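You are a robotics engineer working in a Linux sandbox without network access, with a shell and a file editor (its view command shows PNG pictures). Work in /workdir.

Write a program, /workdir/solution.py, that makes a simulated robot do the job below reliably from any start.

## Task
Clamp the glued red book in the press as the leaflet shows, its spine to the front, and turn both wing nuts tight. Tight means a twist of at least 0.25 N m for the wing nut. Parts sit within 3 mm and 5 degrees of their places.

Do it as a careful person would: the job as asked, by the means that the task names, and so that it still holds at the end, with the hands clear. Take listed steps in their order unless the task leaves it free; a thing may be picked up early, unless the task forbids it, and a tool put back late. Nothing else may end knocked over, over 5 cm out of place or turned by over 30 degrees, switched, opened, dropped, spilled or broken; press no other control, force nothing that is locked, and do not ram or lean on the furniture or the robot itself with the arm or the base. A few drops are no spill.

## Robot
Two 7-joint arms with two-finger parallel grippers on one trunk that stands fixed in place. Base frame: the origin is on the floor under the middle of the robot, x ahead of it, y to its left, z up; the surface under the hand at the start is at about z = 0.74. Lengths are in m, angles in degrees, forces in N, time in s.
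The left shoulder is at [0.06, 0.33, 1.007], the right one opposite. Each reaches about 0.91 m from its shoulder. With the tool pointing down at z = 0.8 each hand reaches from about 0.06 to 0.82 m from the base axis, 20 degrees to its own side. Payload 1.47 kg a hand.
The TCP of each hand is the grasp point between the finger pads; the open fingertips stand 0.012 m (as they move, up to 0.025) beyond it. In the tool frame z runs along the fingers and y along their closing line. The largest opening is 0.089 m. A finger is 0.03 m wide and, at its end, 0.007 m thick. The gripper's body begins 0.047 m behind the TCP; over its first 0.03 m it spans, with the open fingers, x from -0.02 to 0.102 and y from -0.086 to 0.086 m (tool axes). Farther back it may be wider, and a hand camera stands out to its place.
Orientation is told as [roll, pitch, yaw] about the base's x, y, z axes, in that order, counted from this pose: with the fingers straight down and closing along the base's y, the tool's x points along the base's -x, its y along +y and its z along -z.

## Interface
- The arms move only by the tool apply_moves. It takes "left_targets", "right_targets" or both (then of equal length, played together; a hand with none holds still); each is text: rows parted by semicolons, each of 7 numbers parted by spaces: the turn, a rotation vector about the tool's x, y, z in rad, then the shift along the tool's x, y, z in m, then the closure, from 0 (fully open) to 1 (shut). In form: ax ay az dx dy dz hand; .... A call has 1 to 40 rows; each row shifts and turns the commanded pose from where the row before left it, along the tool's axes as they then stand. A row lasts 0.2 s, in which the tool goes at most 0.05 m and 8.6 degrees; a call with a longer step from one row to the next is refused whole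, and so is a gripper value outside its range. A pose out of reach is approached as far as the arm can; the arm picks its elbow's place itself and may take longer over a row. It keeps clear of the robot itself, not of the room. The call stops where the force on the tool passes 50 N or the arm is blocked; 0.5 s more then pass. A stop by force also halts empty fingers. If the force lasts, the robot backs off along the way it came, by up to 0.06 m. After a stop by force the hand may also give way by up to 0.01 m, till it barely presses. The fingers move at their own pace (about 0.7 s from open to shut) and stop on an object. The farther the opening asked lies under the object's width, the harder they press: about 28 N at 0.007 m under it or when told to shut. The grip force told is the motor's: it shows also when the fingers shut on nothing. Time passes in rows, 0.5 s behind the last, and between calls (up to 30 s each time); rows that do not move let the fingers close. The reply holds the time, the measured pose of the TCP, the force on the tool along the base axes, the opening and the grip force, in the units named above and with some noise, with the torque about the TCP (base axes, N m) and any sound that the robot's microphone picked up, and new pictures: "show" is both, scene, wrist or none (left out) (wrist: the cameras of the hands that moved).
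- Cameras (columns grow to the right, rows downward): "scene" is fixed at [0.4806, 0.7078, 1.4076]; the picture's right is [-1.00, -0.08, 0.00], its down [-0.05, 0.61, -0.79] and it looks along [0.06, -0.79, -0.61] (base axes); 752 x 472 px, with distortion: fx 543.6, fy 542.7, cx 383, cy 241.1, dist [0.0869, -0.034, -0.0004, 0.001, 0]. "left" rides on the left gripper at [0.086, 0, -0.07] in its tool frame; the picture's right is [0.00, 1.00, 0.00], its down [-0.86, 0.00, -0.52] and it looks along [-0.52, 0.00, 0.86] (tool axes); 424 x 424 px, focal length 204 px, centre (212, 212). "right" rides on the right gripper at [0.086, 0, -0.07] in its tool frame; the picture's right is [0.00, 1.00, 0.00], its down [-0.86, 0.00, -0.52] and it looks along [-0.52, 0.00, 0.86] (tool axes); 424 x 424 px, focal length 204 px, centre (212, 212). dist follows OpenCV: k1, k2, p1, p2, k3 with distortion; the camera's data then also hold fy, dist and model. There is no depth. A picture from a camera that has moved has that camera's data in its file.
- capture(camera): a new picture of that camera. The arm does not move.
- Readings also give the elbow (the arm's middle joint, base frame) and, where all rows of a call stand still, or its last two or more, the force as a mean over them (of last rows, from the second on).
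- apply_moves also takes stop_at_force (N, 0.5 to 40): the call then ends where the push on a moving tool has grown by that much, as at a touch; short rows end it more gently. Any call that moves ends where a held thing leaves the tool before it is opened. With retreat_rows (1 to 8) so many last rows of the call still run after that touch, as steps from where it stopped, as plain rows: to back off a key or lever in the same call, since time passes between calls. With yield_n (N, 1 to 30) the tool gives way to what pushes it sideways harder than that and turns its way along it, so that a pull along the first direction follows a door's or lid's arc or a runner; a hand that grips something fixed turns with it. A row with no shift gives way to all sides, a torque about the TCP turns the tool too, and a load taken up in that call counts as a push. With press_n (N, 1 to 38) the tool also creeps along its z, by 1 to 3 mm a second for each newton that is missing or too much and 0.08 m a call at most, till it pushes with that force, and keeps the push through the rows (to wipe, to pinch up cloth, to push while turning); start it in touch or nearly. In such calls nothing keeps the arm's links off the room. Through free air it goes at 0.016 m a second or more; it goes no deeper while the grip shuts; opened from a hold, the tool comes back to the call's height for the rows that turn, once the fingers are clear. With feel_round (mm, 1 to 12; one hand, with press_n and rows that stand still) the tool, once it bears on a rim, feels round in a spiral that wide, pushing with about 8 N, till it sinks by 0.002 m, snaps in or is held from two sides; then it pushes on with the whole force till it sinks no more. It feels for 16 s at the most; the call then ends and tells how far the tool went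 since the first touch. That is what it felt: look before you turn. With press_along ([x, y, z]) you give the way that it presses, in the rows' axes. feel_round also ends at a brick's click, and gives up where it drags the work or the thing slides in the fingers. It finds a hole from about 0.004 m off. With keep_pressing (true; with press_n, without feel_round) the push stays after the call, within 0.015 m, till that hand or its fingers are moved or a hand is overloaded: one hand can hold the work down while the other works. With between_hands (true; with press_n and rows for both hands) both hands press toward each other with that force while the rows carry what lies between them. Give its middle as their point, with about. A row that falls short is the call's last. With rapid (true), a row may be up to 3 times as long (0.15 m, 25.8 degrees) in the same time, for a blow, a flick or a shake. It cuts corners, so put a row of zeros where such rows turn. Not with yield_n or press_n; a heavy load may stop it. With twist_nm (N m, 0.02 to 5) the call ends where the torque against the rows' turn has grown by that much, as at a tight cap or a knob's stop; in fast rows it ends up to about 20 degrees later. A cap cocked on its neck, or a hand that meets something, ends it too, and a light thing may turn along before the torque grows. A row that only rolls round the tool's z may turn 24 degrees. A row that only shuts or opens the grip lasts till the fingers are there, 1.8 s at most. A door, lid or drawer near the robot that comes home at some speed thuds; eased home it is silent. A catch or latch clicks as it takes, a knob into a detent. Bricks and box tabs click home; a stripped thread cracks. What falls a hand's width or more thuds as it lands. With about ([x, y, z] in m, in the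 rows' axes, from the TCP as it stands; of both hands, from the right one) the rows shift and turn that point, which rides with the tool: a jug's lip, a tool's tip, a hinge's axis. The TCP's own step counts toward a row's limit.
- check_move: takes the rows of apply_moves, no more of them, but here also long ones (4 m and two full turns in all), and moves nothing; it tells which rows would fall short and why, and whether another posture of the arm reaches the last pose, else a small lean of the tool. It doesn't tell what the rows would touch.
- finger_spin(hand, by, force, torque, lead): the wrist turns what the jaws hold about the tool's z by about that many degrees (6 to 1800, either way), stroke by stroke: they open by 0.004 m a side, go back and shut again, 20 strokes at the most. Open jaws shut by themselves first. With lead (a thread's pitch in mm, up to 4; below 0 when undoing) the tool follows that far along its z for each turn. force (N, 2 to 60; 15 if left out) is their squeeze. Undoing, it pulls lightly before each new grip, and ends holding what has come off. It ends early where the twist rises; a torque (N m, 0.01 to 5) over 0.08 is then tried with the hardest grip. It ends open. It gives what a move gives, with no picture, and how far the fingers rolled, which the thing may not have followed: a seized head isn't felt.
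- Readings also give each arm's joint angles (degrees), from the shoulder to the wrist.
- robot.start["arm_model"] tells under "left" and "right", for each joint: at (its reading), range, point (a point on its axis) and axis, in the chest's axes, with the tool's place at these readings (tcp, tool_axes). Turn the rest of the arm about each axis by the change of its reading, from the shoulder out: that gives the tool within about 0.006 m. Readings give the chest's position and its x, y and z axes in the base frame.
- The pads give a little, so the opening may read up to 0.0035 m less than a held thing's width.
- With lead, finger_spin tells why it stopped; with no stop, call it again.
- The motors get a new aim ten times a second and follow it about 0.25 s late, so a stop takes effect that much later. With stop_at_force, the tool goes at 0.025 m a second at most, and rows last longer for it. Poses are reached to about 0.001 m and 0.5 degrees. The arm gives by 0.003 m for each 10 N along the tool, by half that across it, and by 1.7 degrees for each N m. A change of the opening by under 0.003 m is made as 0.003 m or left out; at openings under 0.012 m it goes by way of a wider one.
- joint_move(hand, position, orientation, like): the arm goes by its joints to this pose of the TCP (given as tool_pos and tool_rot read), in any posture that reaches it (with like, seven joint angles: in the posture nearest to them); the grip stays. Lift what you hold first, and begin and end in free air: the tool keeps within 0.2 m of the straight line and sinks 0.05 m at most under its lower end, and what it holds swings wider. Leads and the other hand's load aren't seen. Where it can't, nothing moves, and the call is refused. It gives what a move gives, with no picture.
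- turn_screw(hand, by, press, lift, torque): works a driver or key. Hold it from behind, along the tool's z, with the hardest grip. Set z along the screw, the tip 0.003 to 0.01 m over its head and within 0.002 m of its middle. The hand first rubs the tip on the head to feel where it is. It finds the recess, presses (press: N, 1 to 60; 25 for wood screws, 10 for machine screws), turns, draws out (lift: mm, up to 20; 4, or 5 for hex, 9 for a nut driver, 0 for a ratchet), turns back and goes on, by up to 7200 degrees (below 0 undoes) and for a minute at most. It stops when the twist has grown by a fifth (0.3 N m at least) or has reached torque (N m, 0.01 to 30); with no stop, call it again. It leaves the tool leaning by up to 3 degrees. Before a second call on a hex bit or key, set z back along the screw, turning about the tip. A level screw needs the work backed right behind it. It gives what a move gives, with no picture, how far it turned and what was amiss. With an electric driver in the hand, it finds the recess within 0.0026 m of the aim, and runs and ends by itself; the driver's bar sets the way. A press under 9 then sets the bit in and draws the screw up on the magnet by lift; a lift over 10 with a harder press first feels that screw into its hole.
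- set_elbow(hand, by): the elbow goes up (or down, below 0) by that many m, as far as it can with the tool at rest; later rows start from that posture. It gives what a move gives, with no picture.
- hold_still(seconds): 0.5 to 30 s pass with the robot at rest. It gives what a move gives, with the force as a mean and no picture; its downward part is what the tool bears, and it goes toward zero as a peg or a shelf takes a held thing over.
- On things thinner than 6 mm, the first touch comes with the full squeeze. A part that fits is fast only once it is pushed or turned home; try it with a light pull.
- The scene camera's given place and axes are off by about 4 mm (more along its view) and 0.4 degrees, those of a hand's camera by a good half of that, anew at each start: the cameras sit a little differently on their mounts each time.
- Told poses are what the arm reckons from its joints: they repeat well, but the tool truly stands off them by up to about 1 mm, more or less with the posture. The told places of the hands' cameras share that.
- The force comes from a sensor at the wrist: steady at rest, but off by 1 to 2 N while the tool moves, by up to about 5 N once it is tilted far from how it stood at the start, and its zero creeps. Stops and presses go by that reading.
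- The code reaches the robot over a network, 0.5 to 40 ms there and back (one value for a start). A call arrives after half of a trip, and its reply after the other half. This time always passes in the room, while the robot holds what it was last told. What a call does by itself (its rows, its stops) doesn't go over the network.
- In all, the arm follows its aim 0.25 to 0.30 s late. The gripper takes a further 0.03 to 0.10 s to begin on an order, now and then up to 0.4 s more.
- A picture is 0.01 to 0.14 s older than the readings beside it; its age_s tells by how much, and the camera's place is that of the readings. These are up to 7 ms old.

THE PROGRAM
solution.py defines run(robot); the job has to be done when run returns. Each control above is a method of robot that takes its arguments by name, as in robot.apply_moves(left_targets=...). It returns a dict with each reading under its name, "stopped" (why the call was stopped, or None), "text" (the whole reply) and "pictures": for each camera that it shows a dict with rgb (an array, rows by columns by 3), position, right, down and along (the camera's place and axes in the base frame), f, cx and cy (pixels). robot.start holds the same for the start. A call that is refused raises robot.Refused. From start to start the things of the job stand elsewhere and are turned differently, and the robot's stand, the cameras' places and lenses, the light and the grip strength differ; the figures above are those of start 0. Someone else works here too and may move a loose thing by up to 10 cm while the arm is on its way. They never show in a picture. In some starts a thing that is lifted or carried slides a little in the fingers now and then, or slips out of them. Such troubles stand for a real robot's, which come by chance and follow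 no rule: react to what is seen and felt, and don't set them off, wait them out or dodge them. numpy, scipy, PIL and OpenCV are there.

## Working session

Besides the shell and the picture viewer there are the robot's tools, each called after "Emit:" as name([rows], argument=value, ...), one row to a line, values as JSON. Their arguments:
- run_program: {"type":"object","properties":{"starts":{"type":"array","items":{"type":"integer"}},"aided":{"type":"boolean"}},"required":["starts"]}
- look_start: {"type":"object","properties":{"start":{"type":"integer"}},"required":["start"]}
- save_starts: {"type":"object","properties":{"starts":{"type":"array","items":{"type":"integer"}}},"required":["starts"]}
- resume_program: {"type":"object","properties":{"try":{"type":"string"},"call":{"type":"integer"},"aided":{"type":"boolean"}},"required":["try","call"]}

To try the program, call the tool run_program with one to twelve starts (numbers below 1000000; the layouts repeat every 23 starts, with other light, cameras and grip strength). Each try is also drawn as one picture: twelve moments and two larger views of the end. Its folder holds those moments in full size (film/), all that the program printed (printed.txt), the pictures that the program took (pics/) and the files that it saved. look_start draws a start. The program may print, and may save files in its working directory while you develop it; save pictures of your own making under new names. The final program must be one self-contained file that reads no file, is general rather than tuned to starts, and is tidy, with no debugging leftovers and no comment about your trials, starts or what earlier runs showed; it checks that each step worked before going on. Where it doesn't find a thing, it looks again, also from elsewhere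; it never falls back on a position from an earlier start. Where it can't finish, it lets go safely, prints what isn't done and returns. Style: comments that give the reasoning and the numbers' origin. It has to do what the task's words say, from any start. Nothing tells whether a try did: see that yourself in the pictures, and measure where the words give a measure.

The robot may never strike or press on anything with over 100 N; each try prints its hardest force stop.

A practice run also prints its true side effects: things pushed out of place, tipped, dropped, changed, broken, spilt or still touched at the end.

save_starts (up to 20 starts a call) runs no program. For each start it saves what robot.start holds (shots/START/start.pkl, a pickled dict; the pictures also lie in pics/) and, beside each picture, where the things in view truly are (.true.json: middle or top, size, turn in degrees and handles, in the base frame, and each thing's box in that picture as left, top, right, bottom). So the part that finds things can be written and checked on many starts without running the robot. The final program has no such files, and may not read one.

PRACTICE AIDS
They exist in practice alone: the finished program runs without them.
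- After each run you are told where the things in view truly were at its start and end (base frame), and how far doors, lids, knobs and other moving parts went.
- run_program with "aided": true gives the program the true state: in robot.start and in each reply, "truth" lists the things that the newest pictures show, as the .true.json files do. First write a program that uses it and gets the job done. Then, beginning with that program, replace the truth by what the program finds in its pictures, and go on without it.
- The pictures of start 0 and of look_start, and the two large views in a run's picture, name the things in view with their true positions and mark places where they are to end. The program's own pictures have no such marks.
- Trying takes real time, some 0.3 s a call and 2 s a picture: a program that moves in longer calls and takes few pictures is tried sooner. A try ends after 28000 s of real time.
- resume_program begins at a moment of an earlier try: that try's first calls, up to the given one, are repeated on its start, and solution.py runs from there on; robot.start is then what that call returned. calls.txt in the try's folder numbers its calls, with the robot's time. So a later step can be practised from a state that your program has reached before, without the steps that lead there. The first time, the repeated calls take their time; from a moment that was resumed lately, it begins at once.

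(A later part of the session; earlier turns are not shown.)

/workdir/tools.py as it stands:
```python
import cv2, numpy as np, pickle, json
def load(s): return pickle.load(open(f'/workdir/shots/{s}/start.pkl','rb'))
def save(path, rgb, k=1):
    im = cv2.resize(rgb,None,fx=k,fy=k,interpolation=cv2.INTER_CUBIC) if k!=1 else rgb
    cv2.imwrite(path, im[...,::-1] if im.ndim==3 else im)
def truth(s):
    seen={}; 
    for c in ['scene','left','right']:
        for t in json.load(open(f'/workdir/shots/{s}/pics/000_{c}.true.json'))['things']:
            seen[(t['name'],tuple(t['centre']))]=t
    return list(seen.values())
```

View /workdir/runs/003_start3/pics/000_scene.png

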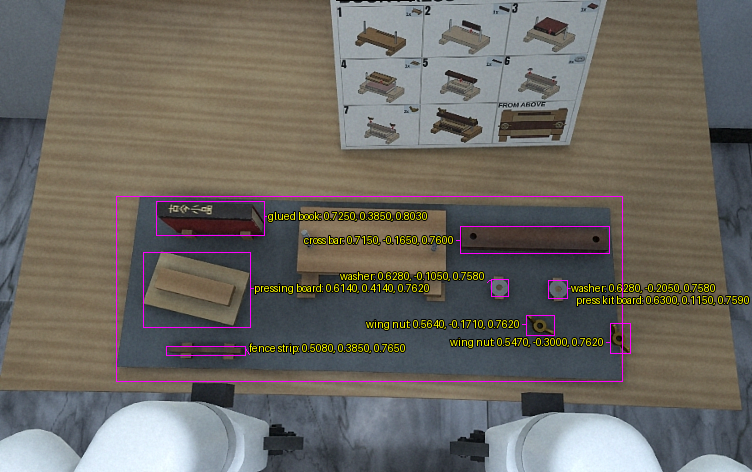

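```bash
cd /workdir; cat >> tools.py <<'E'
def ray(p,uv):
    uv=np.atleast_2d(np.array(uv,float))
    K=np.array([[p['f'],0,p['cx']],[0,p.get('fy',p['f']),p['cy']],[0,0,1]])
    n=cv2.undistortPoints(uv[:,None,:],K,np.array(p.get('dist',np.zeros(5)),float))[:,0]
    return n[:,:1]*np.array(p['right'])+n[:,1:]*np.array(p['down'])+np.array(p['along'])
def onz(p,uv,z):
    r=ray(p,uv); o=np.array(p['position'])
    return o+r*((z-o[2])/r[:,2:])
def proj(p,X):
    X=np.atleast_2d(X)-np.array(p['position'])
    c=X@np.array([p['right'],p['down'],p['along']]).T
    K=np.array([[p['f'],0,p['cx']],[0,p.get('fy',p['f']),p['cy']],[0,0,1]])
    return cv2.projectPoints(c,np.zeros(3),np.zeros(3),K,np.array(p.get('dist',np.zeros(5)),float))[0][:,0]
def pic(path):
    p=json.load(open(path[:-4]+'.json')); p['rgb']=cv2.imread(path)[...,::-1].copy(); return p
np.set_printoptions(suppress=True,precision=4,linewidth=160)
E
python - <<'E'
from tools import *
p=load(3)['pictures']['scene']
print(onz(p,[[341,149],[570,144]],.742))
p=load(0)['pictures']['scene']
print(onz(p,[[202,278],[288,165]],.742))
o=onz(p,[[202,278]],.742)[0]
r=ray(p,[[77,137]])[0]; P=np.array(p['position'])
print(P+r*(o[1]-P[1])/r[1])
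print(load(3)['arm_model'])
E
```

```text
[[ 0.887   0.1802  0.742 ]
 [ 0.9079 -0.2411  0.742 ]]
[[ 0.8677 -0.0153  0.742 ]
 [ 0.8005 -0.4354  0.742 ]]
[ 0.9995 -0.0153  1.0182]
{'left': {'at': [76.19, -42.27, -41.38, 120.41, -26.45, 93.53, -138.68], 'range': [[-175.0, 175.0], [-116.0, 118.0], [-175.0, 175.0], [-3.0, 181.0], [-175.0, 175.0], [-95.0, 178.0], [-175.0, 175.0]], 'point': [[0.06, 0.33, 0.0], [0.06, 0.33, 0.0], [0.013, 0.5214, 0.2168], [0.0536, 0.5014, 0.2433], [0.3299, 0.3042, 0.3333], [0.3299, 0.3042, 0.3333], [0.3869, 0.254, 0.2363]], 'axis': [[0.0, 0.0, -1.0], [0.9711, 0.2387, 0.0], [0.1606, -0.6531, -0.74], [0.6118, 0.6542, -0.4446], [-0.7492, 0.6595, -0.0606], [0.6607, 0.7506, -0.0001], [0.0008, -0.0006, 1.0]], 'slides': [False, False, False, False, False, False, False], 'tcp': [0.3867, 0.2541, 0.0865], 'tool_axes': [[-1.0, 0.0007, 0.0008], [0.0007, 1.0, 0.0006], [-0.0008, 0.0006, -1.0]]}, 'right': {'at': [37.45, -11.27, 1.39, 108.34, 0.33, 82.92, -141.09], 'range': [[-175.0, 175.0], [-116.0, 118.0], [-175.0, 175.0], [-3.0, 181.0], [-175.0, 175.0], [-95.0, 178.0], [-175.0, 175.0]], 'point': [[0.06, -0.33, 0.0], [0.06, -0.33, 0.0], [0.0145, -0.3648, 0.2873], [0.0546, -0.3325, 0.2976], [0.3268, -0.1134, 0.3324], [0.3268, -0.1134, 0.3324], [0.386, -0.0657, 0.2354]], 'axis': [[0.0, 0.0, 1.0], [-0.6081, 0.7939, 0.0], [-0.1552, -0.1189, 0.9807], [-0.6267, 0.7792, -0.0047], [0.7737, 0.6215, -0.123], [-0.6262, 0.7797, 0.001], [-0.0004, 0.0009, -1.0]], 'slides': [False, False, False, False, False, False, False], 'tcp': [0.386, -0.0656, 0.0856], 'tool_axes': [[-1.0, 0.0025, 0.0004], [0.0025, 1.0, 0.0009], [-0.0004, 0.0009, -1.0]]}}
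```

```bash
cd /workdir; cat > explib.py <<'E'
import numpy as np, pickle, json
from scipy.spatial.transform import Rotation as Rot
np.set_printoptions(suppress=True,precision=4,linewidth=160)
R0=np.diag([-1.,1.,-1.])
def ori(roll=0,pitch=0,yaw=0):
    return Rot.from_euler('xyz',[roll,pitch,yaw],degrees=True).as_matrix()@R0
class Bot:
    def __init__(s,robot):
        s.r=robot; s.last=robot.start; s.grip={'left':0.,'right':0.}; s.n=0
    def pose(s,h):
        return np.array(s.last[h+'_tool_pos']),ori(*s.last[h+'_tool_rot'])
    def rows(s,h,p,R,g=None,step=0.045,turn=8.0):
        p0,Ra=s.pose(h)
        if R is None: R=Ra
        p=np.array(p,float)
        rv=Rot.from_matrix(Ra.T@R).as_rotvec()
        n=max(1,int(np.ceil(max(np.linalg.norm(p-p0)/step,np.degrees(np.linalg.norm(rv))/turn))))
        if g is not None: s.grip[h]=g
        rows=[];Rc=Ra
        for i in range(n):
            d=Rc.T@(p-p0)/n
            rows.append(' '.join(f'{v:.6f}' for v in [*(rv/n),*d,s.grip[h]]))
            Rc=Rc@Rot.from_rotvec(rv/n).as_matrix()
        return rows
    def go(s,h,p,R=None,g=None,step=0.045,turn=8.0,still=0,**k):
        rows=s.rows(h,p,R,g,step,turn)+[f'0 0 0 0 0 0 {s.grip[h]:.4f}']*still
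        for i in range(0,len(rows),40):
            s.last=s.r.apply_moves(**{h+'_targets':';'.join(rows[i:i+40])},**k)
            if s.last['stopped']: break
        s.say(h,f'go {np.array(p)}')
        return s.last
    def say(s,h,t=''):
        L=s.last
        print(t,h,'t',L['time_s'],L[h+'_tool_pos'],L[h+'_tool_rot'],'F',L[h+'_force'],'T',L[h+'_wrist_torque'],'w',L[h+'_gripper_width'],L[h+'_gripper_force'],'q',L[h+'_joint angles'],'STOP '+str(L['stopped']) if L['stopped'] else '')
    def setgrip(s,h,g):
        s.grip[h]=g
        s.last=s.r.apply_moves(**{h+'_targets':f'0 0 0 0 0 0 {g}'}); s.say(h,'grip')
    def cap(s,c):
        r=s.r.capture(camera=c); return r
    def look(s,h,cam,R):
        s.go(h,np.array(cam)-R@np.array([.086,0,-.07]),R)
        return s.cap(h)
E
cat > head.sh <<'E'
#!/bin/bash
cat /workdir/explib.py - > /workdir/solution.py
E
chmod +x head.sh
./head.sh <<'E'
def run(robot):
    b=Bot(robot)
    h='right'
    r=b.look(h,[0.70,-0.03,1.10],ori(0,-25,0))
    print({k:v for k,v in r.items() if k!='pictures'})
    print(b.last['text'])
    # leaflet plane: foot at x=.897, z=.742, leaning back about 25 degrees
    R=ori(0,-30,0)
    al=R@np.array([-.52,0,.86])
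    for y,s in [(0.10,.23),(-0.03,.23),(-0.16,.23),(-0.16,.13),(-0.03,.13),(0.10,.13),(0.10,.06),(-0.03,.06),(-0.16,.06)]:
        c=np.array([.897+ (-.03-y)*.05+s*np.sin(.45),y,.742+s*np.cos(.45)])
        b.look(h,c-al*0.19+[0,0,.01],R)
    b.go(h,[.6,-.1,1.05],ori())
    for c in [(0.58,0.115,1.03),(0.58,0.0,1.0),(0.58,0.22,1.0)]:
        b.look(h,c,ori())
    b.look(h,(0.685,0.115,1.05),ori(0,31,0))
    b.look(h,(0.45,0.115,0.92),ori(0,-35,0))
    b.look(h,(0.50,0.115,0.88),ori(0,-40,0))
E
```

```text
(no output)
```

Emit:
run_program(starts=[3], aided=true)

```text
start 3: the program ran to its end; ended at 25 s after 33 calls; force stops 0; side effects: none; picture: runs/004_start3/film.png
truly, at the start (base frame, m): fence strip middle [0.508, 0.385, 0.765], turned -90.0 degrees; glued book middle [0.725, 0.385, 0.803], turned 0.0 degrees; pressing board middle [0.614, 0.414, 0.762], turned -103.0 degrees; cross bar middle [0.715, -0.165, 0.76], turned -90.0 degrees; washer middle [0.628, -0.105, 0.758], turned -90.0 degrees; washer middle [0.628, -0.205, 0.758], turned -90.0 degrees; wing nut middle [0.564, -0.171, 0.762], turned -125.0 degrees; wing nut middle [0.547, -0.3, 0.762], turned -153.0 degrees; press kit board middle [0.63, 0.115, 0.759], turned -90.0 degrees
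truly, at the end (base frame, m): fence strip middle [0.508, 0.385, 0.765], turned -90.0 degrees; glued book middle [0.725, 0.385, 0.803], turned 0.0 degrees; pressing board middle [0.614, 0.414, 0.762], turned -103.0 degrees; cross bar middle [0.715, -0.165, 0.76], turned -90.0 degrees; washer middle [0.628, -0.105, 0.758], turned -90.0 degrees; washer middle [0.628, -0.205, 0.758], turned -90.0 degrees; wing nut middle [0.564, -0.171, 0.762], turned -125.0 degrees; wing nut middle [0.547, -0.3, 0.762], turned -153.0 degrees; book press bed middle [0.685, 0.115, 0.814], turned -90.0 degrees; press kit board middle [0.63, 0.115, 0.759], turned -90.0 degrees; book press leaflet middle [0.988, -0.027, 0.873], turned -88.0 degrees
, -0.1] F [0.1, -0.3, -0.1] T [0.05, 0.01, 0.03] w 0.0887 0.0 q [26.8, 54.8, -4.2, 24.0, -5.6, 81.6, -155.1] 
go [ 0.9023 -0.16    0.9435] right t 6.4 [0.8022, -0.0853, 1.0233] [0.1, -24.9, -0.2] F [-0.2, -0.6, -0.1] T [0.08, -0.04, 0.05] w 0.0887 0.0 q [22.0, 61.5, -6.6, 22.0, -2.6, 73.2, -159.6] 
go [ 0.8958 -0.03    0.9435] right t 7.2 [0.8032, -0.0845, 1.0215] [0.1, -25.0, -0.2] F [0.4, -0.4, -0.4] T [0.06, 0.03, 0.03] w 0.0887 0.0 q [22.1, 61.3, -6.7, 22.8, -2.5, 72.5, -159.5] 
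go [0.8893 0.1    0.9435] right t 8.0 [0.8043, -0.0819, 1.0207] [0.3, -25.4, -0.2] F [0.2, 0.0, -0.3] T [0.0, 0.0, 0.01] w 0.0887 0.0 q [22.2, 62.0, -6.8, 21.7, -2.5, 72.4, -159.3] 
go [0.8588 0.1    0.8805] right t 8.8 [0.8045, -0.0743, 1.0131] [0.3, -25.4, 0.2] F [-0.1, -0.2, -0.3] T [0.03, -0.04, 0.02] w 0.0887 0.0 q [22.8, 62.2, -6.8, 22.8, -2.5, 71.2, -159.1] 
go [ 0.8653 -0.03    0.8805] right t 9.8 [0.8145, -0.0672, 0.9852] [0.3, -26.4, -0.3] F [0.4, 0.1, -0.8] T [-0.01, 0.02, 0.02] w 0.0887 0.1 q [23.1, 65.9, -7.5, 21.0, -2.5, 68.5, -157.8] 
go [ 0.8718 -0.16    0.8805] right t 12.2 [0.8725, -0.1588, 0.8838] [0.1, -30.1, 0.1] F [-0.1, -0.4, 0.1] T [0.06, 0.0, 0.04] w 0.0887 0.0 q [15.1, 68.5, -5.7, 35.2, -2.3, 47.1, -164.6] 
go [ 0.6  -0.1   1.05] right t 15.2 [0.5998, -0.1011, 1.0476] [-0.1, -0.3, 0.3] F [0.4, -0.2, -0.3] T [0.03, 0.05, 0.0] w 0.0887 0.2 q [24.7, 22.4, -2.2, 74.4, 0.6, 83.0, -157.7] 
go [0.666 0.115 0.96 ] right t 17.5 [0.6387, 0.0275, 0.9958] [-0.1, 0.0, 0.2] F [0.5, -0.2, -0.4] T [0.03, 0.05, 0.01] w 0.0887 0.1 q [31.6, 59.7, 0.7, 20.8, -0.7, 99.6, -148.3] 
go [0.666 0.    0.93 ] right t 19.4 [0.6661, 0.0001, 0.9305] [-0.1, 0.0, -0.3] F [0.4, 0.2, -0.2] T [-0.03, 0.06, 0.01] w 0.0887 0.1 q [28.5, 52.5, 0.3, 44.8, -0.3, 82.7, -151.0] 
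go [0.666 0.22  0.93 ] right t 20.4 [0.6648, 0.0264, 0.9301] [-0.1, 0.0, -0.3] F [0.0, 0.0, -0.2] T [0.0, -0.01, 0.0] w 0.0887 0.0 q [30.3, 65.8, 1.4, 20.7, -1.4, 93.5, -149.0] 
go [0.7227 0.115  0.9457] right t 21.2 [0.6649, 0.0262, 0.9306] [0.0, 0.0, -0.3] F [0.0, 0.1, -0.3] T [-0.02, 0.0, 0.0] w 0.0887 0.0 q [30.3, 65.8, 1.4, 20.7, -1.4, 93.5, -149.0] 
go [0.5606 0.115  0.912 ] right t 23.3 [0.5596, 0.1162, 0.9119] [0.5, -34.7, -0.1] F [0.0, 1.1, -0.4] T [-0.12, -0.06, -0.09] w 0.0887 0.1 q [59.0, 28.4, -14.4, 98.7, -33.6, 33.5, -107.3] 
go [0.6109 0.115  0.8817] right t 24.5 [0.6117, 0.1136, 0.882] [-0.2, -40.1, -0.2] F [0.1, 0.0, 0.1] T [0.0, 0.01, 0.0] w 0.0887 0.0 q [58.0, 37.3, -18.3, 92.6, -38.8, 27.9, -102.7]
```

```bash
cd /workdir; ls runs/004_start3 runs/004_start3/pics; head -c 3500 runs/004_start3/printed.txt; cat >> tools.py <<'E'
import glob
def sheet(paths,out,cols=3,k=1,flip=True,crop=None):
    ims=[]
    for f in paths:
        im=cv2.imread(f)
        if crop: im=im[crop[1]:crop[3],crop[0]:crop[2]]
        if flip and 'scene' not in f: im=im[::-1,::-1].copy()
        im=cv2.resize(im,None,fx=k,fy=k,interpolation=cv2.INTER_CUBIC if k>=1 else cv2.INTER_AREA)
        cv2.putText(im,f.split('/')[-1][:-4],(3,14),0,.5,(0,255,255),1)
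        ims.append(im)
    H=max(i.shape[0] for i in ims);W=max(i.shape[1] for i in ims)
    ims=[cv2.copyMakeBorder(i,0,H-i.shape[0],0,W-i.shape[1],0) for i in ims]
    while len(ims)%cols: ims.append(ims[0]*0)
    cv2.imwrite(out,np.vstack([np.hstack(ims[i:i+cols]) for i in range(0,len(ims),cols)]))
E
python -c "
from tools import *
sheet(sorted(glob.glob('runs/004_start3/pics/*right.png'))[1:],'v/a.png',4,.9)"
```

```text
runs/004_start3:
calls.txt
film
film.png
pics
printed.txt
solution.py

runs/004_start3/pics:
000_left.json
000_left.png
000_right.json
000_right.png
000_scene.json
000_scene.png
002_right.json
002_right.png
004_right.json
004_right.png
006_right.json
006_right.png
009_right.json
009_right.png
011_right.json
011_right.png
013_right.json
013_right.png
015_right.json
015_right.png
017_right.json
017_right.png
019_right.json
019_right.png
022_right.json
022_right.png
026_right.json
026_right.png
028_right.json
028_right.png
030_right.json
030_right.png
032_right.json
032_right.png
035_right.json
035_right.png
037_right.json
037_right.png
go [ 0.8075 -0.03    1.0729] right t 2.7 [0.7395, -0.0359, 1.0755] [0.1, -21.0, -0.1] F [-0.2, -0.3, -0.1] T [0.05, -0.03, 0.03] w 0.0887 0.0 q [26.9, 55.6, -2.8, 21.5, -6.7, 83.9, -154.6] 
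{'stopped': None, 'text': 'taken', 'taken': '', 'truth': [{'name': 'fence strip', 'centre': [0.508, 0.385, 0.765], 'size': [0.12, 0.008, 0.032], 'yaw': -90.0, 'tilt': 0, 'foot_top_z': [0.749, 0.781]}, {'name': 'glued book', 'centre': [0.725, 0.385, 0.803], 'size': [0.024, 0.108, 0.152], 'yaw': 0.0, 'tilt': 90, 'foot_top_z': [0.749, 0.857]}, {'name': 'pressing board', 'centre': [0.614, 0.414, 0.762], 'size': [0.16, 0.094, 0.026], 'yaw': -103.0, 'tilt': 0, 'foot_top_z': [0.749, 0.775]}, {'name': 'cross bar', 'centre': [0.715, -0.165, 0.76], 'size': [0.25, 0.038, 0.022], 'yaw': -90.0, 'tilt': 0, 'foot_top_z': [0.749, 0.771]}, {'name': 'washer', 'centre': [0.628, -0.105, 0.758], 'size': [0.03, 0.029, 0.002], 'yaw': -90.0, 'tilt': 0, 'foot_top_z': [0.757, 0.759]}, {'name': 'washer', 'centre': [0.628, -0.205, 0.758], 'size': [0.03, 0.029, 0.002], 'yaw': -90.0, 'tilt': 0, 'foot_top_z': [0.757, 0.759]}, {'name': 'wing nut', 'centre': [0.564, -0.171, 0.762], 'size': [0.052, 0.021, 0.025], 'yaw': -125.0, 'tilt': 0, 'foot_top_z': [0.749, 0.774]}, {'name': 'wing nut', 'centre': [0.547, -0.3, 0.762], 'size': [0.052, 0.021, 0.025], 'yaw': -153.0, 'tilt': 0, 'foot_top_z': [0.749, 0.774]}, {'name': 'book press bed', 'centre': [0.685, 0.115, 0.814], 'size': [0.25, 0.15, 0.129], 'yaw': -90.0, 'tilt': 0, 'foot_top_z': [0.749, 0.878]}, {'name': 'book press leaflet', 'centre': [0.988, -0.027, 0.873], 'size': [0.42, 0.193, 0.265], 'yaw': -88.0, 'tilt': 0, 'foot_top_z': [0.74, 1.005]}, {'name': 'press kit board', 'centre': [0.63, 0.115, 0.759], 'size': [0.84, 0.3, 0.039], 'yaw': -90.0, 'tilt': 0, 'foot_top_z': [0.74, 0.779]}]}
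time_s: 2.7
left_tool_pos: [0.3866, 0.2543, 1.0935]
left_tool_rot: [0.0, 0.0, 0.0]
left_force: [-0.1, 0.0, -0.1]
left_wrist_torque: [0.0, -0.02, 0.0]
left_gripper_width: 0.0887
left_gripper_force: 0.1
left_joint angles: [76.2, -42.3, -41.4, 120.4, -26.4, 93.5, -138.7]
left_elbow: [0.054, 0.5009, 1.2499]
right_tool_pos: [0.7395, -0.0359, 1.0755]
right_tool_rot: [0.1, -21.0, -0.1]
right_force: [-0.2, -0.3, -0.1]
right_wrist_torque: [0.05, -0.03, 0.03]
right_gripper_width: 0.0887
right_gripper_force: 0.0
right_joint angles: [26.9, 55.6, -2.8, 21.5, -6.7, 83.9, -154.6]
right_elbow: [0.3029, -0.21, 1.129]
right hand out of reach, approached as far as the arm can: row 9 (row 9: the arm is stretched; short by 0.026 m and 1.0 degrees)
right joints allow a turn about the tool's z of: [330.0, -20.0]
chest position: [-0.0001, -0.0002, 1.0071]
chest axes: [[1.0, 0.0, 0.0], [0.0, 1.0, 0.0], [0.0, 0.0, 1.0]]
go [0.9328 0.1    1.0336] right t 3.5 [0.7399, -0.0357, 1.0754] [0.1, -21.1, -0.1] F [0.2, -0.2, 0.5] T [0.04, 0.06, 0.01] w 0.0887 0.1 q [26.8, 56.4, -2.7, 20.0, -6.7, 84.4, -154.6] 
go [ 0.9393 -0.03    1.0336] right t 4.3 [0.7408, -0.0361, 1.0738] [0.1, -21.1, -0.1] F [0.2, -0.1, 0.0] T [0.03, 0.02, 0.01] w 0.0887 0.0 q [26.8, 55.9, -2.7, 21.4, -6.7, 83.6, -154.6] 
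go [ 0.9458 -0.16    1.0336] right t 5.1 [0.7461, -0.04, 1.0719] [0.1, -21.6, -0.1] F [0.1, -0.3, -0.1] T [0.05, 0.01, 0.03] w 0.0887 0.0 q [26.8, 54.8, -4.2, 24.0, -5.6, 81.6, -155.1] 
go [ 0.9023 -0.16    0.9435] right t 6.4 [0.8022, -0.0853, 1.0233] [0.1, -24.9, -0.2] F [-0.2, -0.6, -0.1] T [0.08, -0.04, 0.05] w 0.0887 0.0 q [22.0, 61.5, -6.6, 22.0, -2.6, 73.2, -159.6] 
go [ 0.8958 -0.03    0.
```

View /workdir/v/a.png

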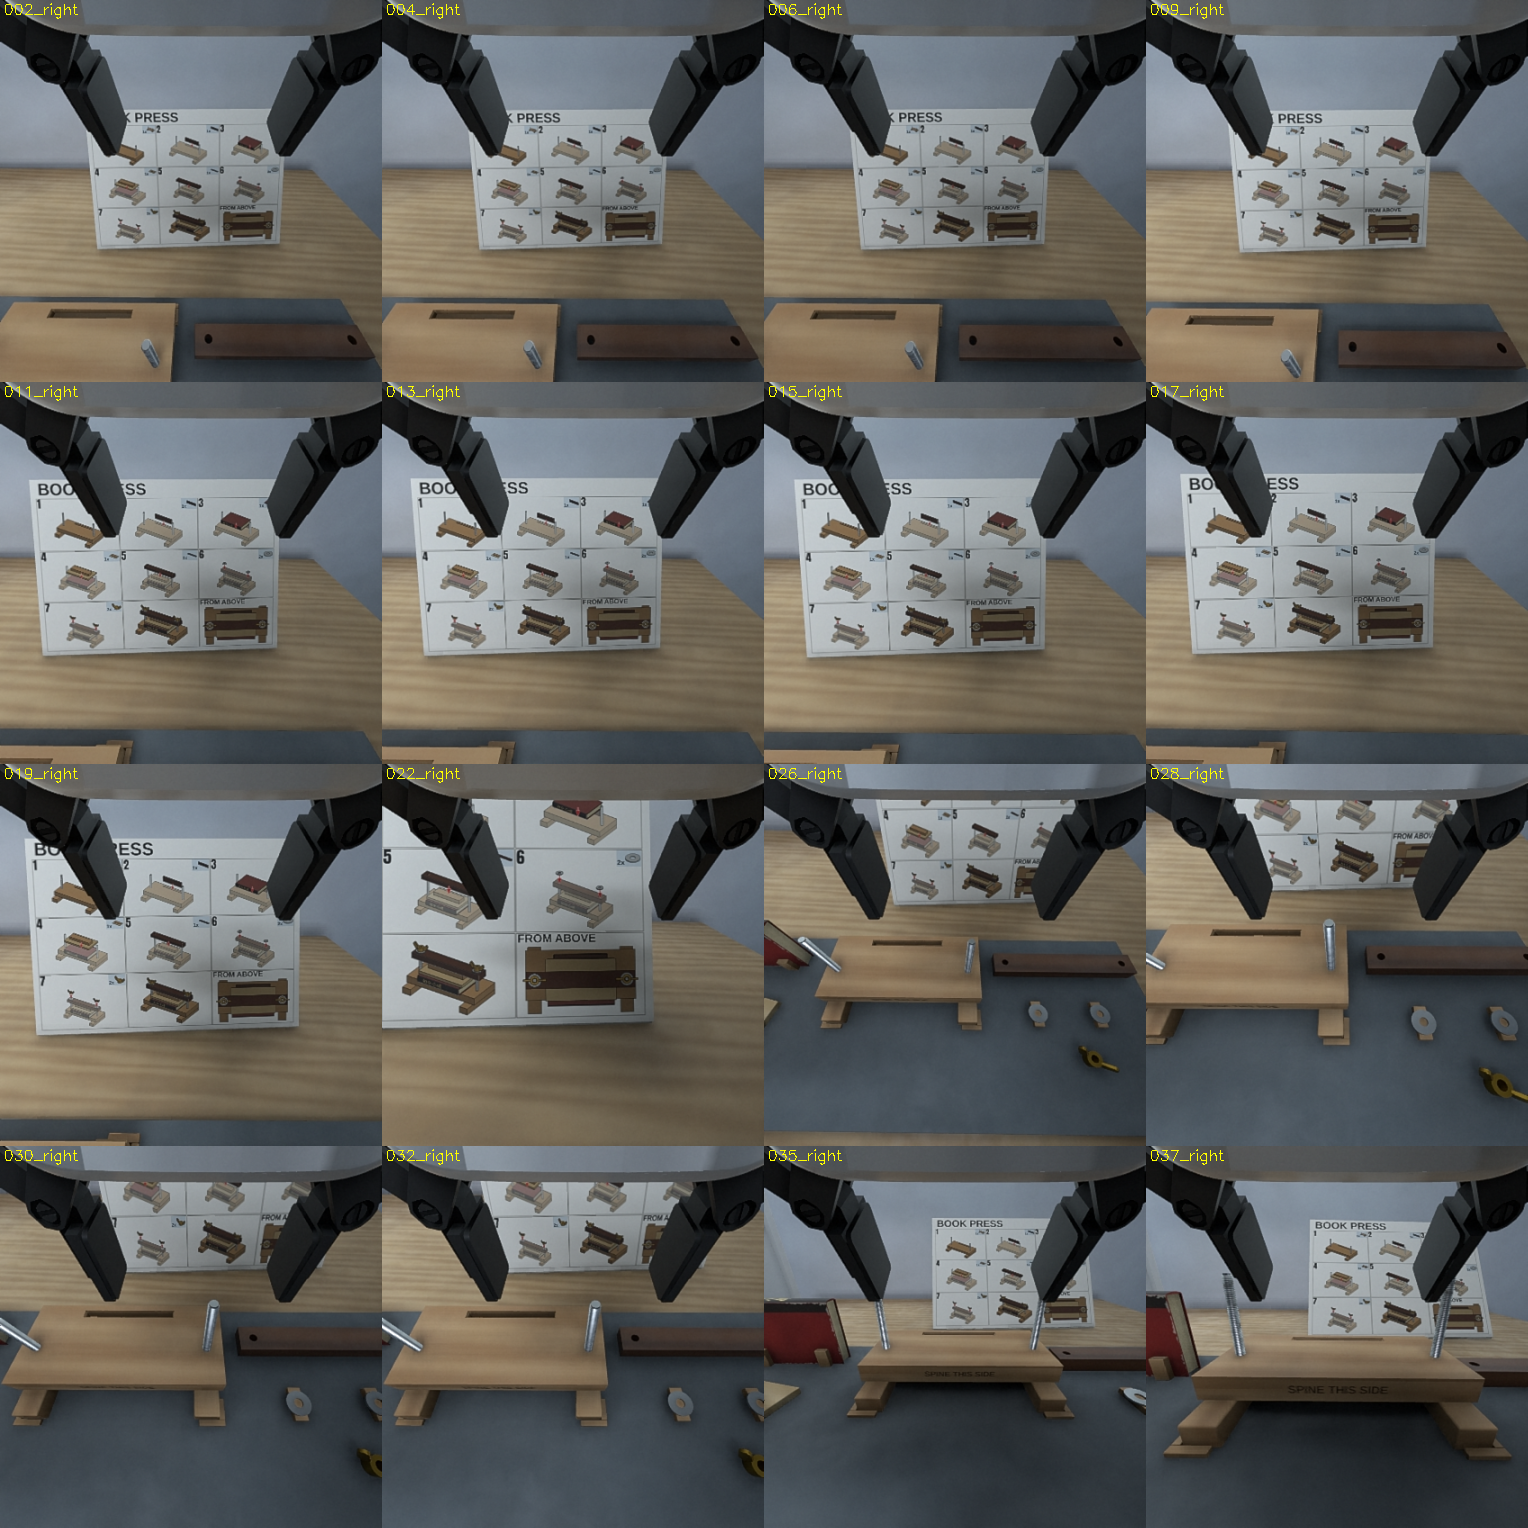

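```bash
cd /workdir; python -c "
from tools import *
a=pic('runs/004_start3/pics/022_right.png')['rgb'][::-1,::-1][30:295,0:310]
b=pic('runs/004_start3/pics/019_right.png')['rgb'][::-1,::-1][90:305,25:335]
save('v/a.png',np.vstack([a,b]).copy(),3.6)"
```

```text
(no output)
```

View /workdir/v/a.png

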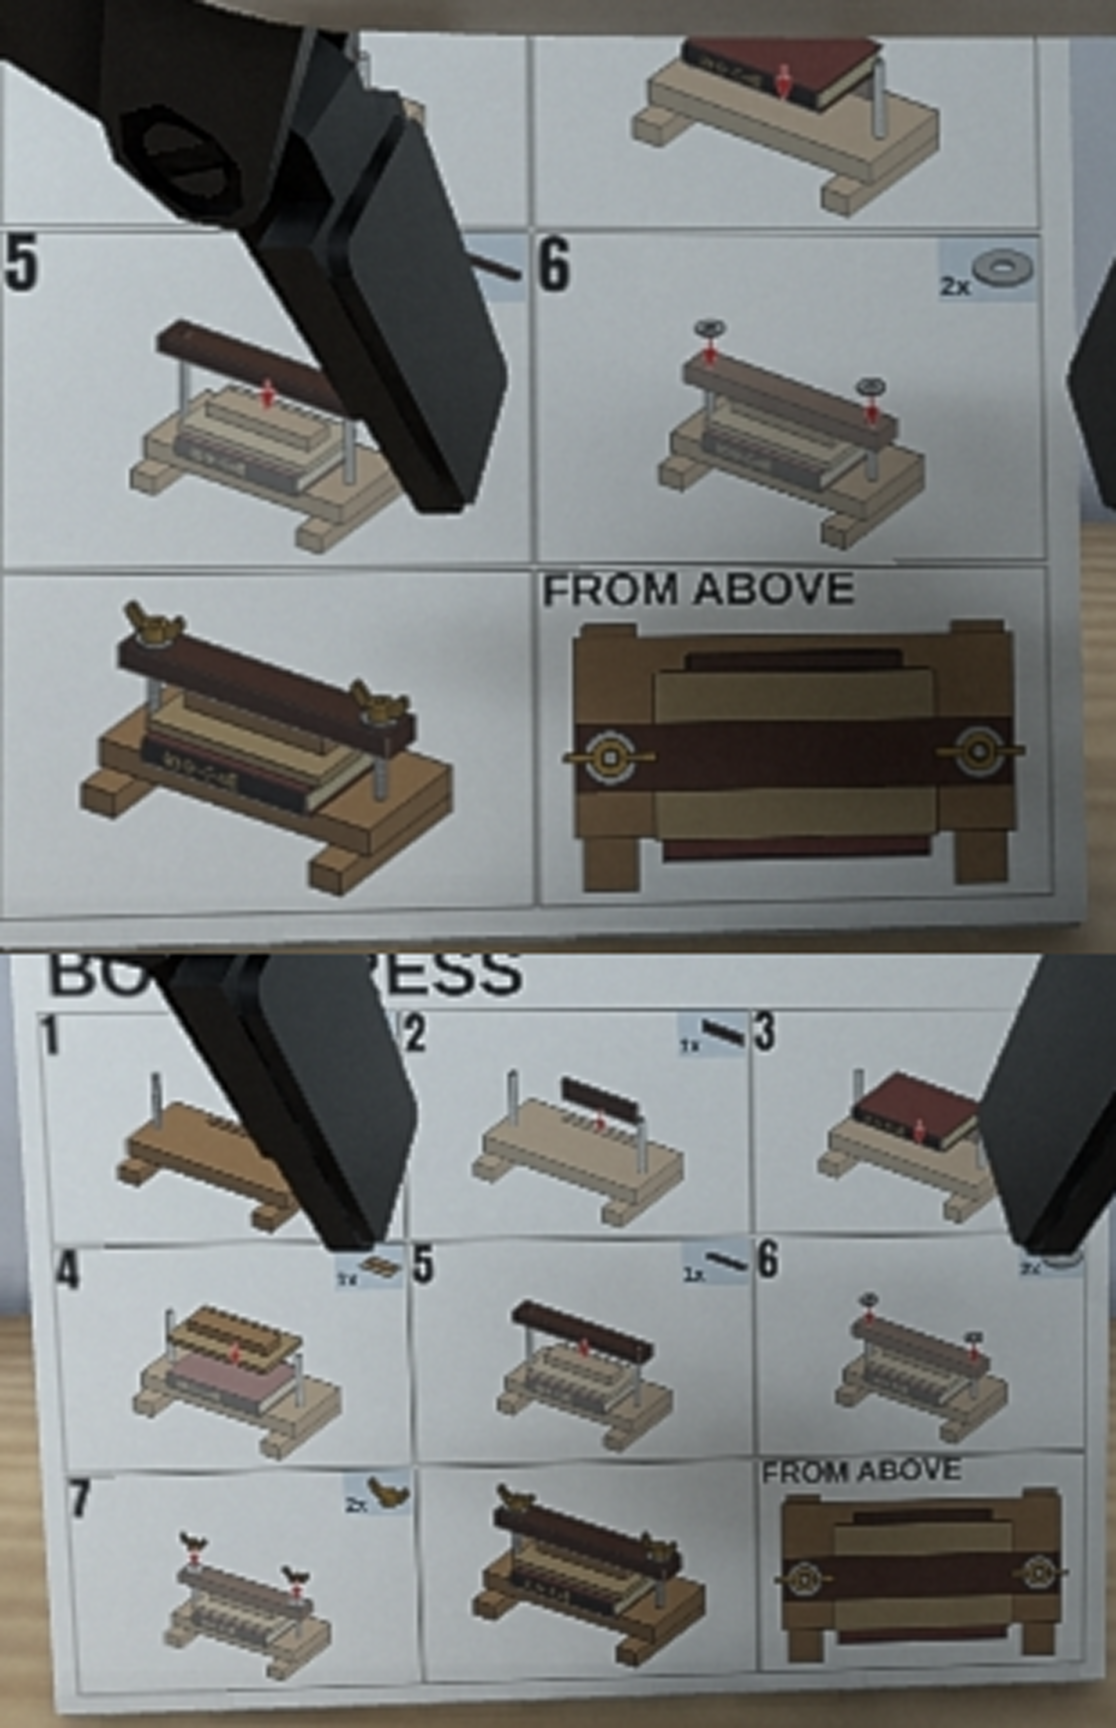

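```bash
cd /workdir; python -c "
import importlib
for m in ['torch','numba','sklearn','matplotlib','mujoco','skimage','scipy','cv2','numpy']:
    try: print(m, importlib.import_module(m).__version__)
    except Exception as e: print(m,'-')
"; which gcc g++; ./head.sh <<'E'
def run(robot):
    b=Bot(robot)
    h='right'
    # start 1: bed .635 .015
    def at(h,t,d,R):
        al=R@np.array([-.52,0,.86])
        b.look(h,np.array(t)-al*d,R)
    def tcp(h,p,R):
        b.go(h,p,R); b.cap(h)
    tcp(h,[.50,-.205,.82],ori())
    tcp(h,[.485,-.205,.795],ori())
    tcp(h,[.485,-.205,.795],ori(0,0,-26))
    tcp(h,[.485,-.205,.795],ori(0,0,-64))
    tcp(h,[.485,-.205,.795],ori(0,0,26))
    tcp(h,[.58,-.205,.80],ori())
    tcp(h,[.58,-.305,.80],ori())
    tcp(h,[.60,-.25,.90],ori())
    tcp(h,[.66,-.265,.90],ori())
    tcp(h,[.66,-.18,.90],ori())
    tcp(h,[.66,-.10,.92],ori())
    tcp(h,[.66,0.015,.92],ori())
    tcp(h,[.68,0.015,.85],ori())
    tcp(h,[.62,0.015,.92],ori())
    tcp(h,[.55,0.015,.92],ori(0,-30,0))
    tcp(h,[.55,0.015,.85],ori(0,-40,0))
    tcp(h,[.55,0.015,.95],ori())
    b.go(h,[.45,-.3,1.0],ori())
    h='left'
    tcp(h,[.60,.30,.95],ori())
    tcp(h,[.68,.285,.90],ori())
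    tcp(h,[.58,.33,.90],ori())
    tcp(h,[.58,.33,.83],ori())
    tcp(h,[.47,.285,.83],ori())
    tcp(h,[.47,.285,.83],ori(0,0,-20))
    tcp(h,[.55,.285,.85],ori(0,-35,0))
    tcp(h,[.55,.285,.95],ori(0,0,0))
    tcp(h,[.635,.12,.94],ori(0,0,0))
    print(b.last['text'])
E
```

```text
torch -
numba -
sklearn -
matplotlib -
mujoco 3.10.0
skimage -
scipy 1.16.1
cv2 4.12.0
numpy 2.3.5which: no gcc in (/usr/local/sbin:/usr/local/bin:/usr/sbin:/usr/bin:/sbin:/bin)
which: no g++ in (/usr/local/sbin:/usr/local/bin:/usr/sbin:/usr/bin:/sbin:/bin)
```

Emit:
run_program(starts=[1], aided=true)

```text
start 1: the program ran to its end; ended at 45 s after 53 calls; force stops 0; side effects: none; picture: runs/005_start1/film.png
truly, at the start (base frame, m): fence strip middle [0.458, 0.285, 0.765], turned -90.0 degrees; glued book middle [0.675, 0.285, 0.803], turned 0.0 degrees; pressing board middle [0.579, 0.339, 0.762], turned -107.0 degrees; cross bar middle [0.665, -0.265, 0.76], turned -90.0 degrees; washer middle [0.578, -0.205, 0.758], turned -90.0 degrees; washer middle [0.578, -0.305, 0.758], turned -90.0 degrees; wing nut middle [0.478, -0.205, 0.762], turned 116.0 degrees; wing nut middle [0.482, -0.362, 0.762], turned -107.0 degrees; press kit board middle [0.58, 0.015, 0.759], turned -90.0 degrees; book press bed middle [0.635, 0.015, 0.814], turned -90.0 degrees
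truly, at the end (base frame, m): fence strip middle [0.458, 0.285, 0.765], turned -90.0 degrees; glued book middle [0.675, 0.285, 0.803], turned 0.0 degrees; pressing board middle [0.579, 0.339, 0.762], turned -107.0 degrees; cross bar middle [0.665, -0.265, 0.76], turned -90.0 degrees; washer middle [0.578, -0.205, 0.758], turned -90.0 degrees; washer middle [0.578, -0.305, 0.758], turned -90.0 degrees; wing nut middle [0.478, -0.205, 0.762], turned 116.0 degrees; wing nut middle [0.482, -0.362, 0.762], turned -107.0 degrees; book press bed middle [0.635, 0.015, 0.814], turned -90.0 degrees; press kit board middle [0.58, 0.015, 0.759], turned -90.0 degrees; book press leaflet middle [0.907, -0.182, 0.873], turned -96.0 degrees
.1, -0.1, -0.2] F [-0.2, -0.2, -0.1] T [0.02, -0.01, 0.0] w 0.0887 0.0 q [4.0, -16.6, 0.4, 128.3, 0.0, 68.2, -175.3] 
go [0.6  0.3  0.95] left t 30.4 [0.5999, 0.2998, 0.9509] [0.0, 0.0, 0.0] F [0.2, 0.2, -0.2] T [-0.04, 0.03, 0.01] w 0.0887 0.1 q [-4.7, 14.4, 8.7, 101.7, -2.4, 64.1, -175.1] 
go [0.68  0.285 0.9  ] left t 31.8 [0.68, 0.2855, 0.8997] [0.0, 0.1, 0.0] F [0.2, -0.1, -0.3] T [0.01, 0.02, 0.0] w 0.0887 0.0 q [-2.3, 33.3, 8.6, 82.5, -5.2, 64.8, -172.8] 
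go [0.58 0.33 0.9 ] left t 33.8 [0.581, 0.329, 0.8992] [0.0, 0.0, 0.0] F [0.0, 0.0, 0.0] T [0.0, 0.0, 0.0] w 0.0887 0.0 q [-20.0, 14.6, 21.6, 111.3, -6.5, 55.2, -175.3] 
go [0.58 0.33 0.83] left t 35.6 [0.5795, 0.3307, 0.8298] [0.0, 0.0, 0.0] F [0.0, 0.1, -0.4] T [-0.02, -0.01, 0.0] w 0.0887 0.0 q [-19.2, 20.8, 20.2, 115.6, -9.9, 45.2, -173.1] 
go [0.47  0.285 0.83 ] left t 36.9 [0.4695, 0.2856, 0.8302] [0.0, -0.1, 0.0] F [0.2, -0.1, -0.3] T [0.0, 0.03, -0.01] w 0.0887 0.1 q [-18.9, 2.2, 25.0, 139.8, -1.5, 38.2, -172.6] 
go [0.47  0.285 0.83 ] left t 39.8 [0.4707, 0.2846, 0.8305] [-0.2, -0.1, -20.1] F [0.0, 0.2, -0.2] T [-0.03, -0.01, 0.0] w 0.0887 0.0 q [-78.6, 54.3, 91.2, 134.2, -62.0, 66.6, -150.0] 
go [0.55  0.285 0.85 ] left t 41.6 [0.5496, 0.2843, 0.8494] [0.4, -34.8, -0.3] F [-0.1, 0.6, -0.6] T [-0.08, -0.06, -0.06] w 0.0887 0.0 q [-82.7, 50.0, 86.9, 140.9, -104.8, 41.9, -103.5] 
go [0.55  0.285 0.95 ] left t 43.4 [0.5498, 0.2859, 0.9502] [-0.2, -0.2, 0.1] F [0.4, 0.0, -0.3] T [0.0, 0.05, 0.0] w 0.0887 0.2 q [-68.8, 47.6, 94.5, 110.4, -48.4, 79.4, -140.5] 
go [0.635 0.12  0.94 ] left t 45.0 [0.6352, 0.1202, 0.9392] [0.3, 0.2, 0.2] F [0.3, -0.2, -0.6] T [0.03, 0.03, 0.0] w 0.0887 0.1 q [-24.4, 53.7, 74.4, 78.1, -51.3, 85.2, -132.9] 
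time_s: 45.0
left_tool_pos: [0.6352, 0.1202, 0.9392]
left_tool_rot: [0.3, 0.2, 0.2]
left_force: [0.3, -0.2, -0.6]
left_wrist_torque: [0.03, 0.03, 0.0]
left_gripper_width: 0.0887
left_gripper_force: 0.1
left_joint angles: [-24.4, 53.7, 74.4, 78.1, -51.3, 85.2, -132.9]
left_elbow: [0.304, 0.3848, 1.169]
right_tool_pos: [0.449, -0.2999, 1.0015]
right_tool_rot: [-0.1, -0.1, -0.3]
right_force: [0.8, -0.3, 0.6]
right_wrist_torque: [0.05, 0.1, 0.0]
right_gripper_width: 0.0887
right_gripper_force: 0.0
right_joint angles: [3.9, -16.6, 0.5, 128.3, 0.0, 68.2, -175.3]
right_elbow: [0.0271, -0.3321, 1.3029]
left joints allow a turn about the tool's z of: [40.0, -330.0]
chest position: [0.0, -0.0001, 1.007]
chest axes: [[1.0, -0.0001, 0.0], [0.0001, 1.0, 0.0], [0.0, 0.0, 1.0]]
```

```bash
cd /workdir; head -8 runs/005_start1/printed.txt; ls runs/005_start1/pics/*.png | xargs -n1 basename | tr '\n' ' '; python -c "
from tools import *
f=sorted(glob.glob('runs/005_start1/pics/*.png'))[3:]
sheet([f[i] for i in [1,2,3,4,5,8,11,12,15,18,20,21]],'v/a.png',4,.95)"
```

```text
go [ 0.5   -0.205  0.82 ] right t 1.8 [0.4996, -0.2056, 0.8205] [-0.1, 0.2, 0.0] F [0.0, -0.2, 0.2] T [0.04, 0.0, 0.0] w 0.0887 0.0 q [58.2, 14.7, -42.7, 129.9, 15.3, 40.5, -175.3] 
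go [ 0.485 -0.205  0.795] right t 2.6 [0.4844, -0.2043, 0.7945] [0.0, 0.0, 0.1] F [-0.2, -0.1, -0.2] T [0.02, -0.02, 0.0] w 0.0887 0.0 q [54.3, 15.1, -37.3, 133.9, 16.0, 35.1, -175.2] 
go [ 0.485 -0.205  0.795] right t 4.0 [0.4853, -0.2058, 0.7949] [0.1, 0.0, -26.1] F [0.1, -0.1, 0.0] T [0.02, 0.02, -0.01] w 0.0887 0.0 q [57.1, 15.8, -40.3, 133.7, 17.8, 35.4, -150.6] 
go [ 0.485 -0.205  0.795] right t 5.6 [0.4849, -0.2045, 0.7945] [0.1, 0.1, -64.0] F [0.1, -0.2, 0.1] T [0.03, 0.02, 0.01] w 0.0887 0.1 q [64.1, 17.8, -47.0, 133.5, 22.4, 36.2, -115.8] 
go [ 0.485 -0.205  0.795] right t 8.6 [0.4853, -0.2041, 0.7948] [-0.2, 0.0, 26.4] F [-0.2, -0.2, 0.2] T [0.03, -0.03, 0.0] w 0.0887 0.0 q [-26.9, 16.5, 42.8, 133.5, -19.7, 35.8, -175.4] 
go [ 0.58  -0.205  0.8  ] right t 10.1 [0.5804, -0.2063, 0.7999] [-0.1, 0.1, -0.3] F [0.1, -0.1, 0.4] T [0.02, 0.02, 0.0] w 0.0887 0.1 q [-16.7, 29.6, 32.5, 112.0, -22.2, 44.8, -151.1] 
go [ 0.58  -0.305  0.8  ] right t 11.3 [0.5792, -0.3044, 0.8005] [0.3, -0.2, -0.3] F [0.1, -0.2, 0.3] T [0.03, 0.01, 0.01] w 0.0887 0.0 q [-27.7, 26.6, 32.0, 116.1, -20.1, 42.5, -163.0] 
go [ 0.6  -0.25  0.9 ] right t 12.5 [0.5994, -0.2502, 0.8994] [-0.2, 0.1, 0.0] F [-0.1, -0.2, 0.3] T [0.01, -0.01, 0.01] w 0.0887 0.1 q [-23.8, 21.9, 36.5, 104.8, -15.3, 58.4, -161.1] 
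000_left.png 000_right.png 000_scene.png 002_right.png 004_right.png 006_right.png 009_right.png 011_right.png 013_right.png 016_right.png 018_right.png 020_right.png 022_right.png 024_right.png 027_right.png 029_right.png 031_right.png 033_right.png 036_right.png 038_right.png 042_left.png 044_left.png 046_left.png 049_left.png 051_left.png 053_left.png 056_left.png 058_left.png 060_left.png 
```

View /workdir/v/a.png

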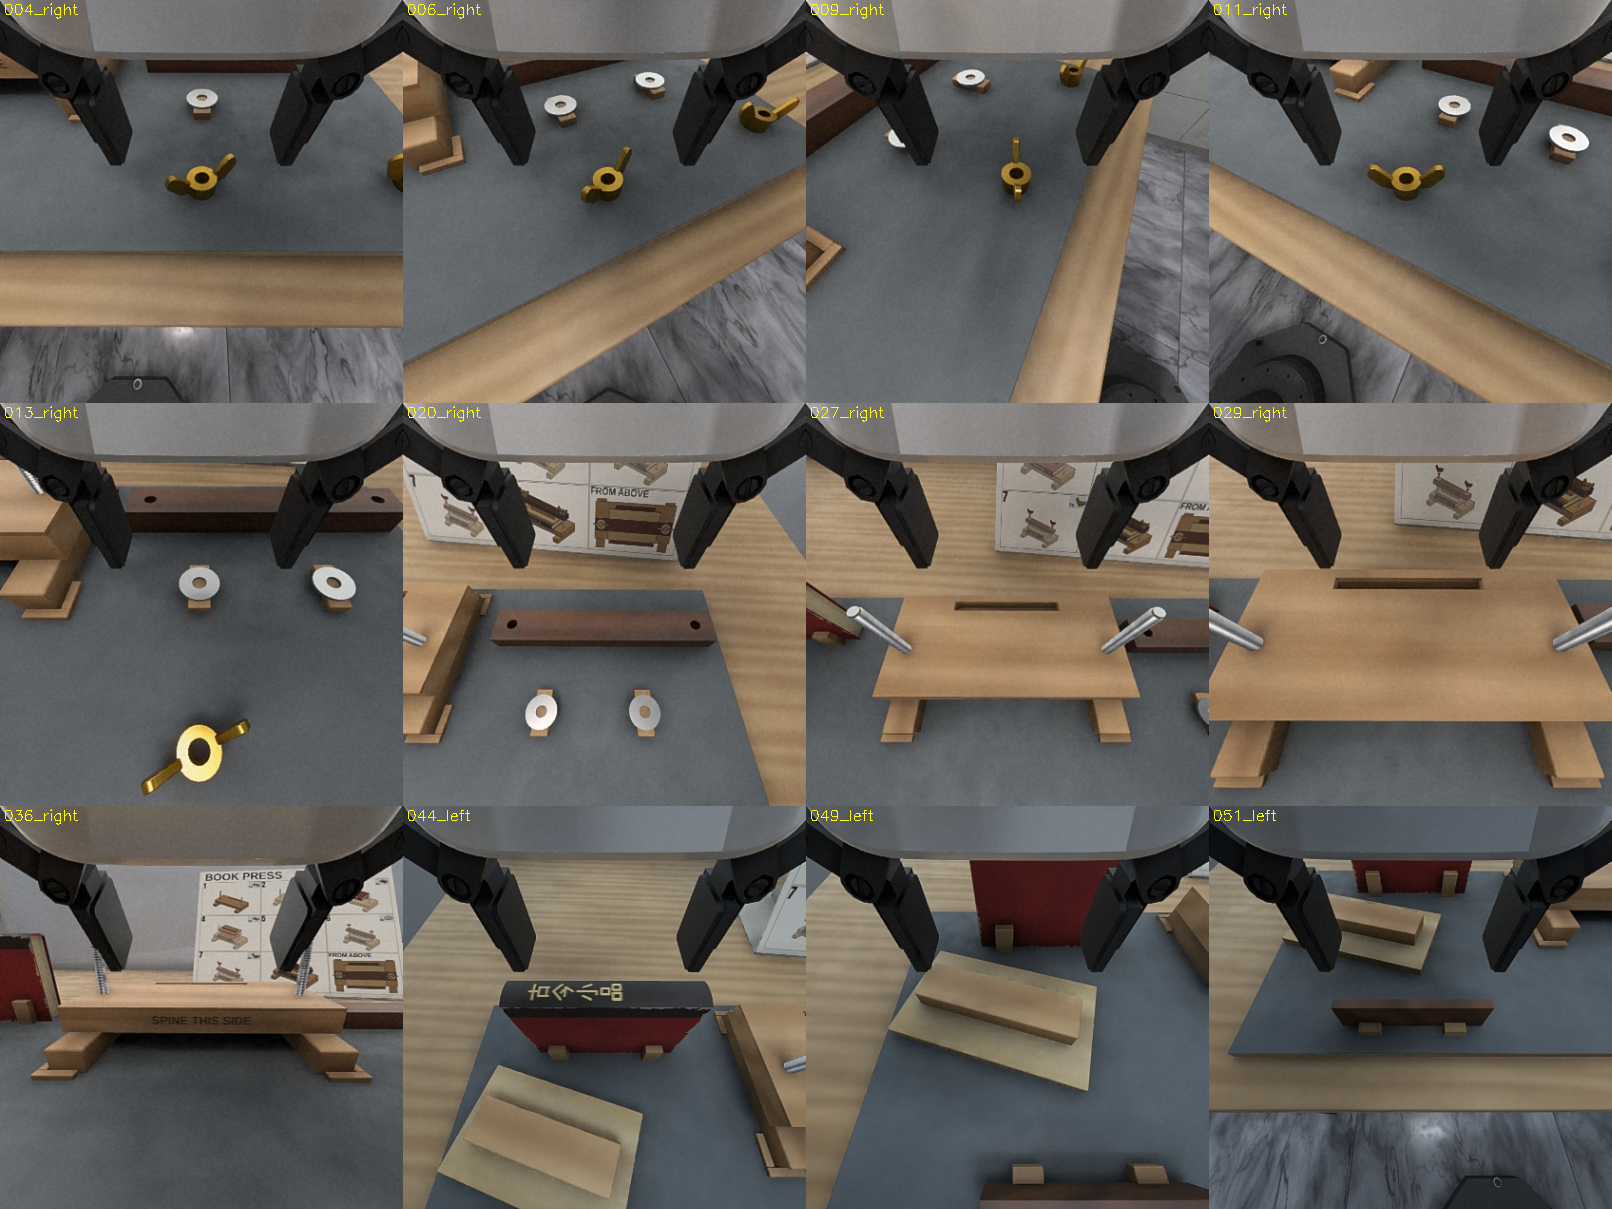

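```bash
cd /workdir; python -c "
from tools import *
def c(n,x,y,w,h,k):
    im=pic(f'runs/005_start1/pics/{n}.png')['rgb'][::-1,::-1][y:y+h,x:x+w]
    im=(255*(im/255.)**.7).astype(np.uint8)
    return cv2.resize(im,None,fx=k,fy=k,interpolation=cv2.INTER_CUBIC)
r1=np.hstack([c('011_right',157,155,100,70,5),c('009_right',170,142,100,70,5),c('004_right',160,150,100,70,5)])
r2=np.hstack([c('029_right',120,160,200,50,5),c('013_right',160,160,100,50,5)])
r3=np.hstack([c('044_left',90,165,300,110,5)])
save('v/a.png',np.vstack([r1,r2,r3]))"
```

```text
(no output)
```

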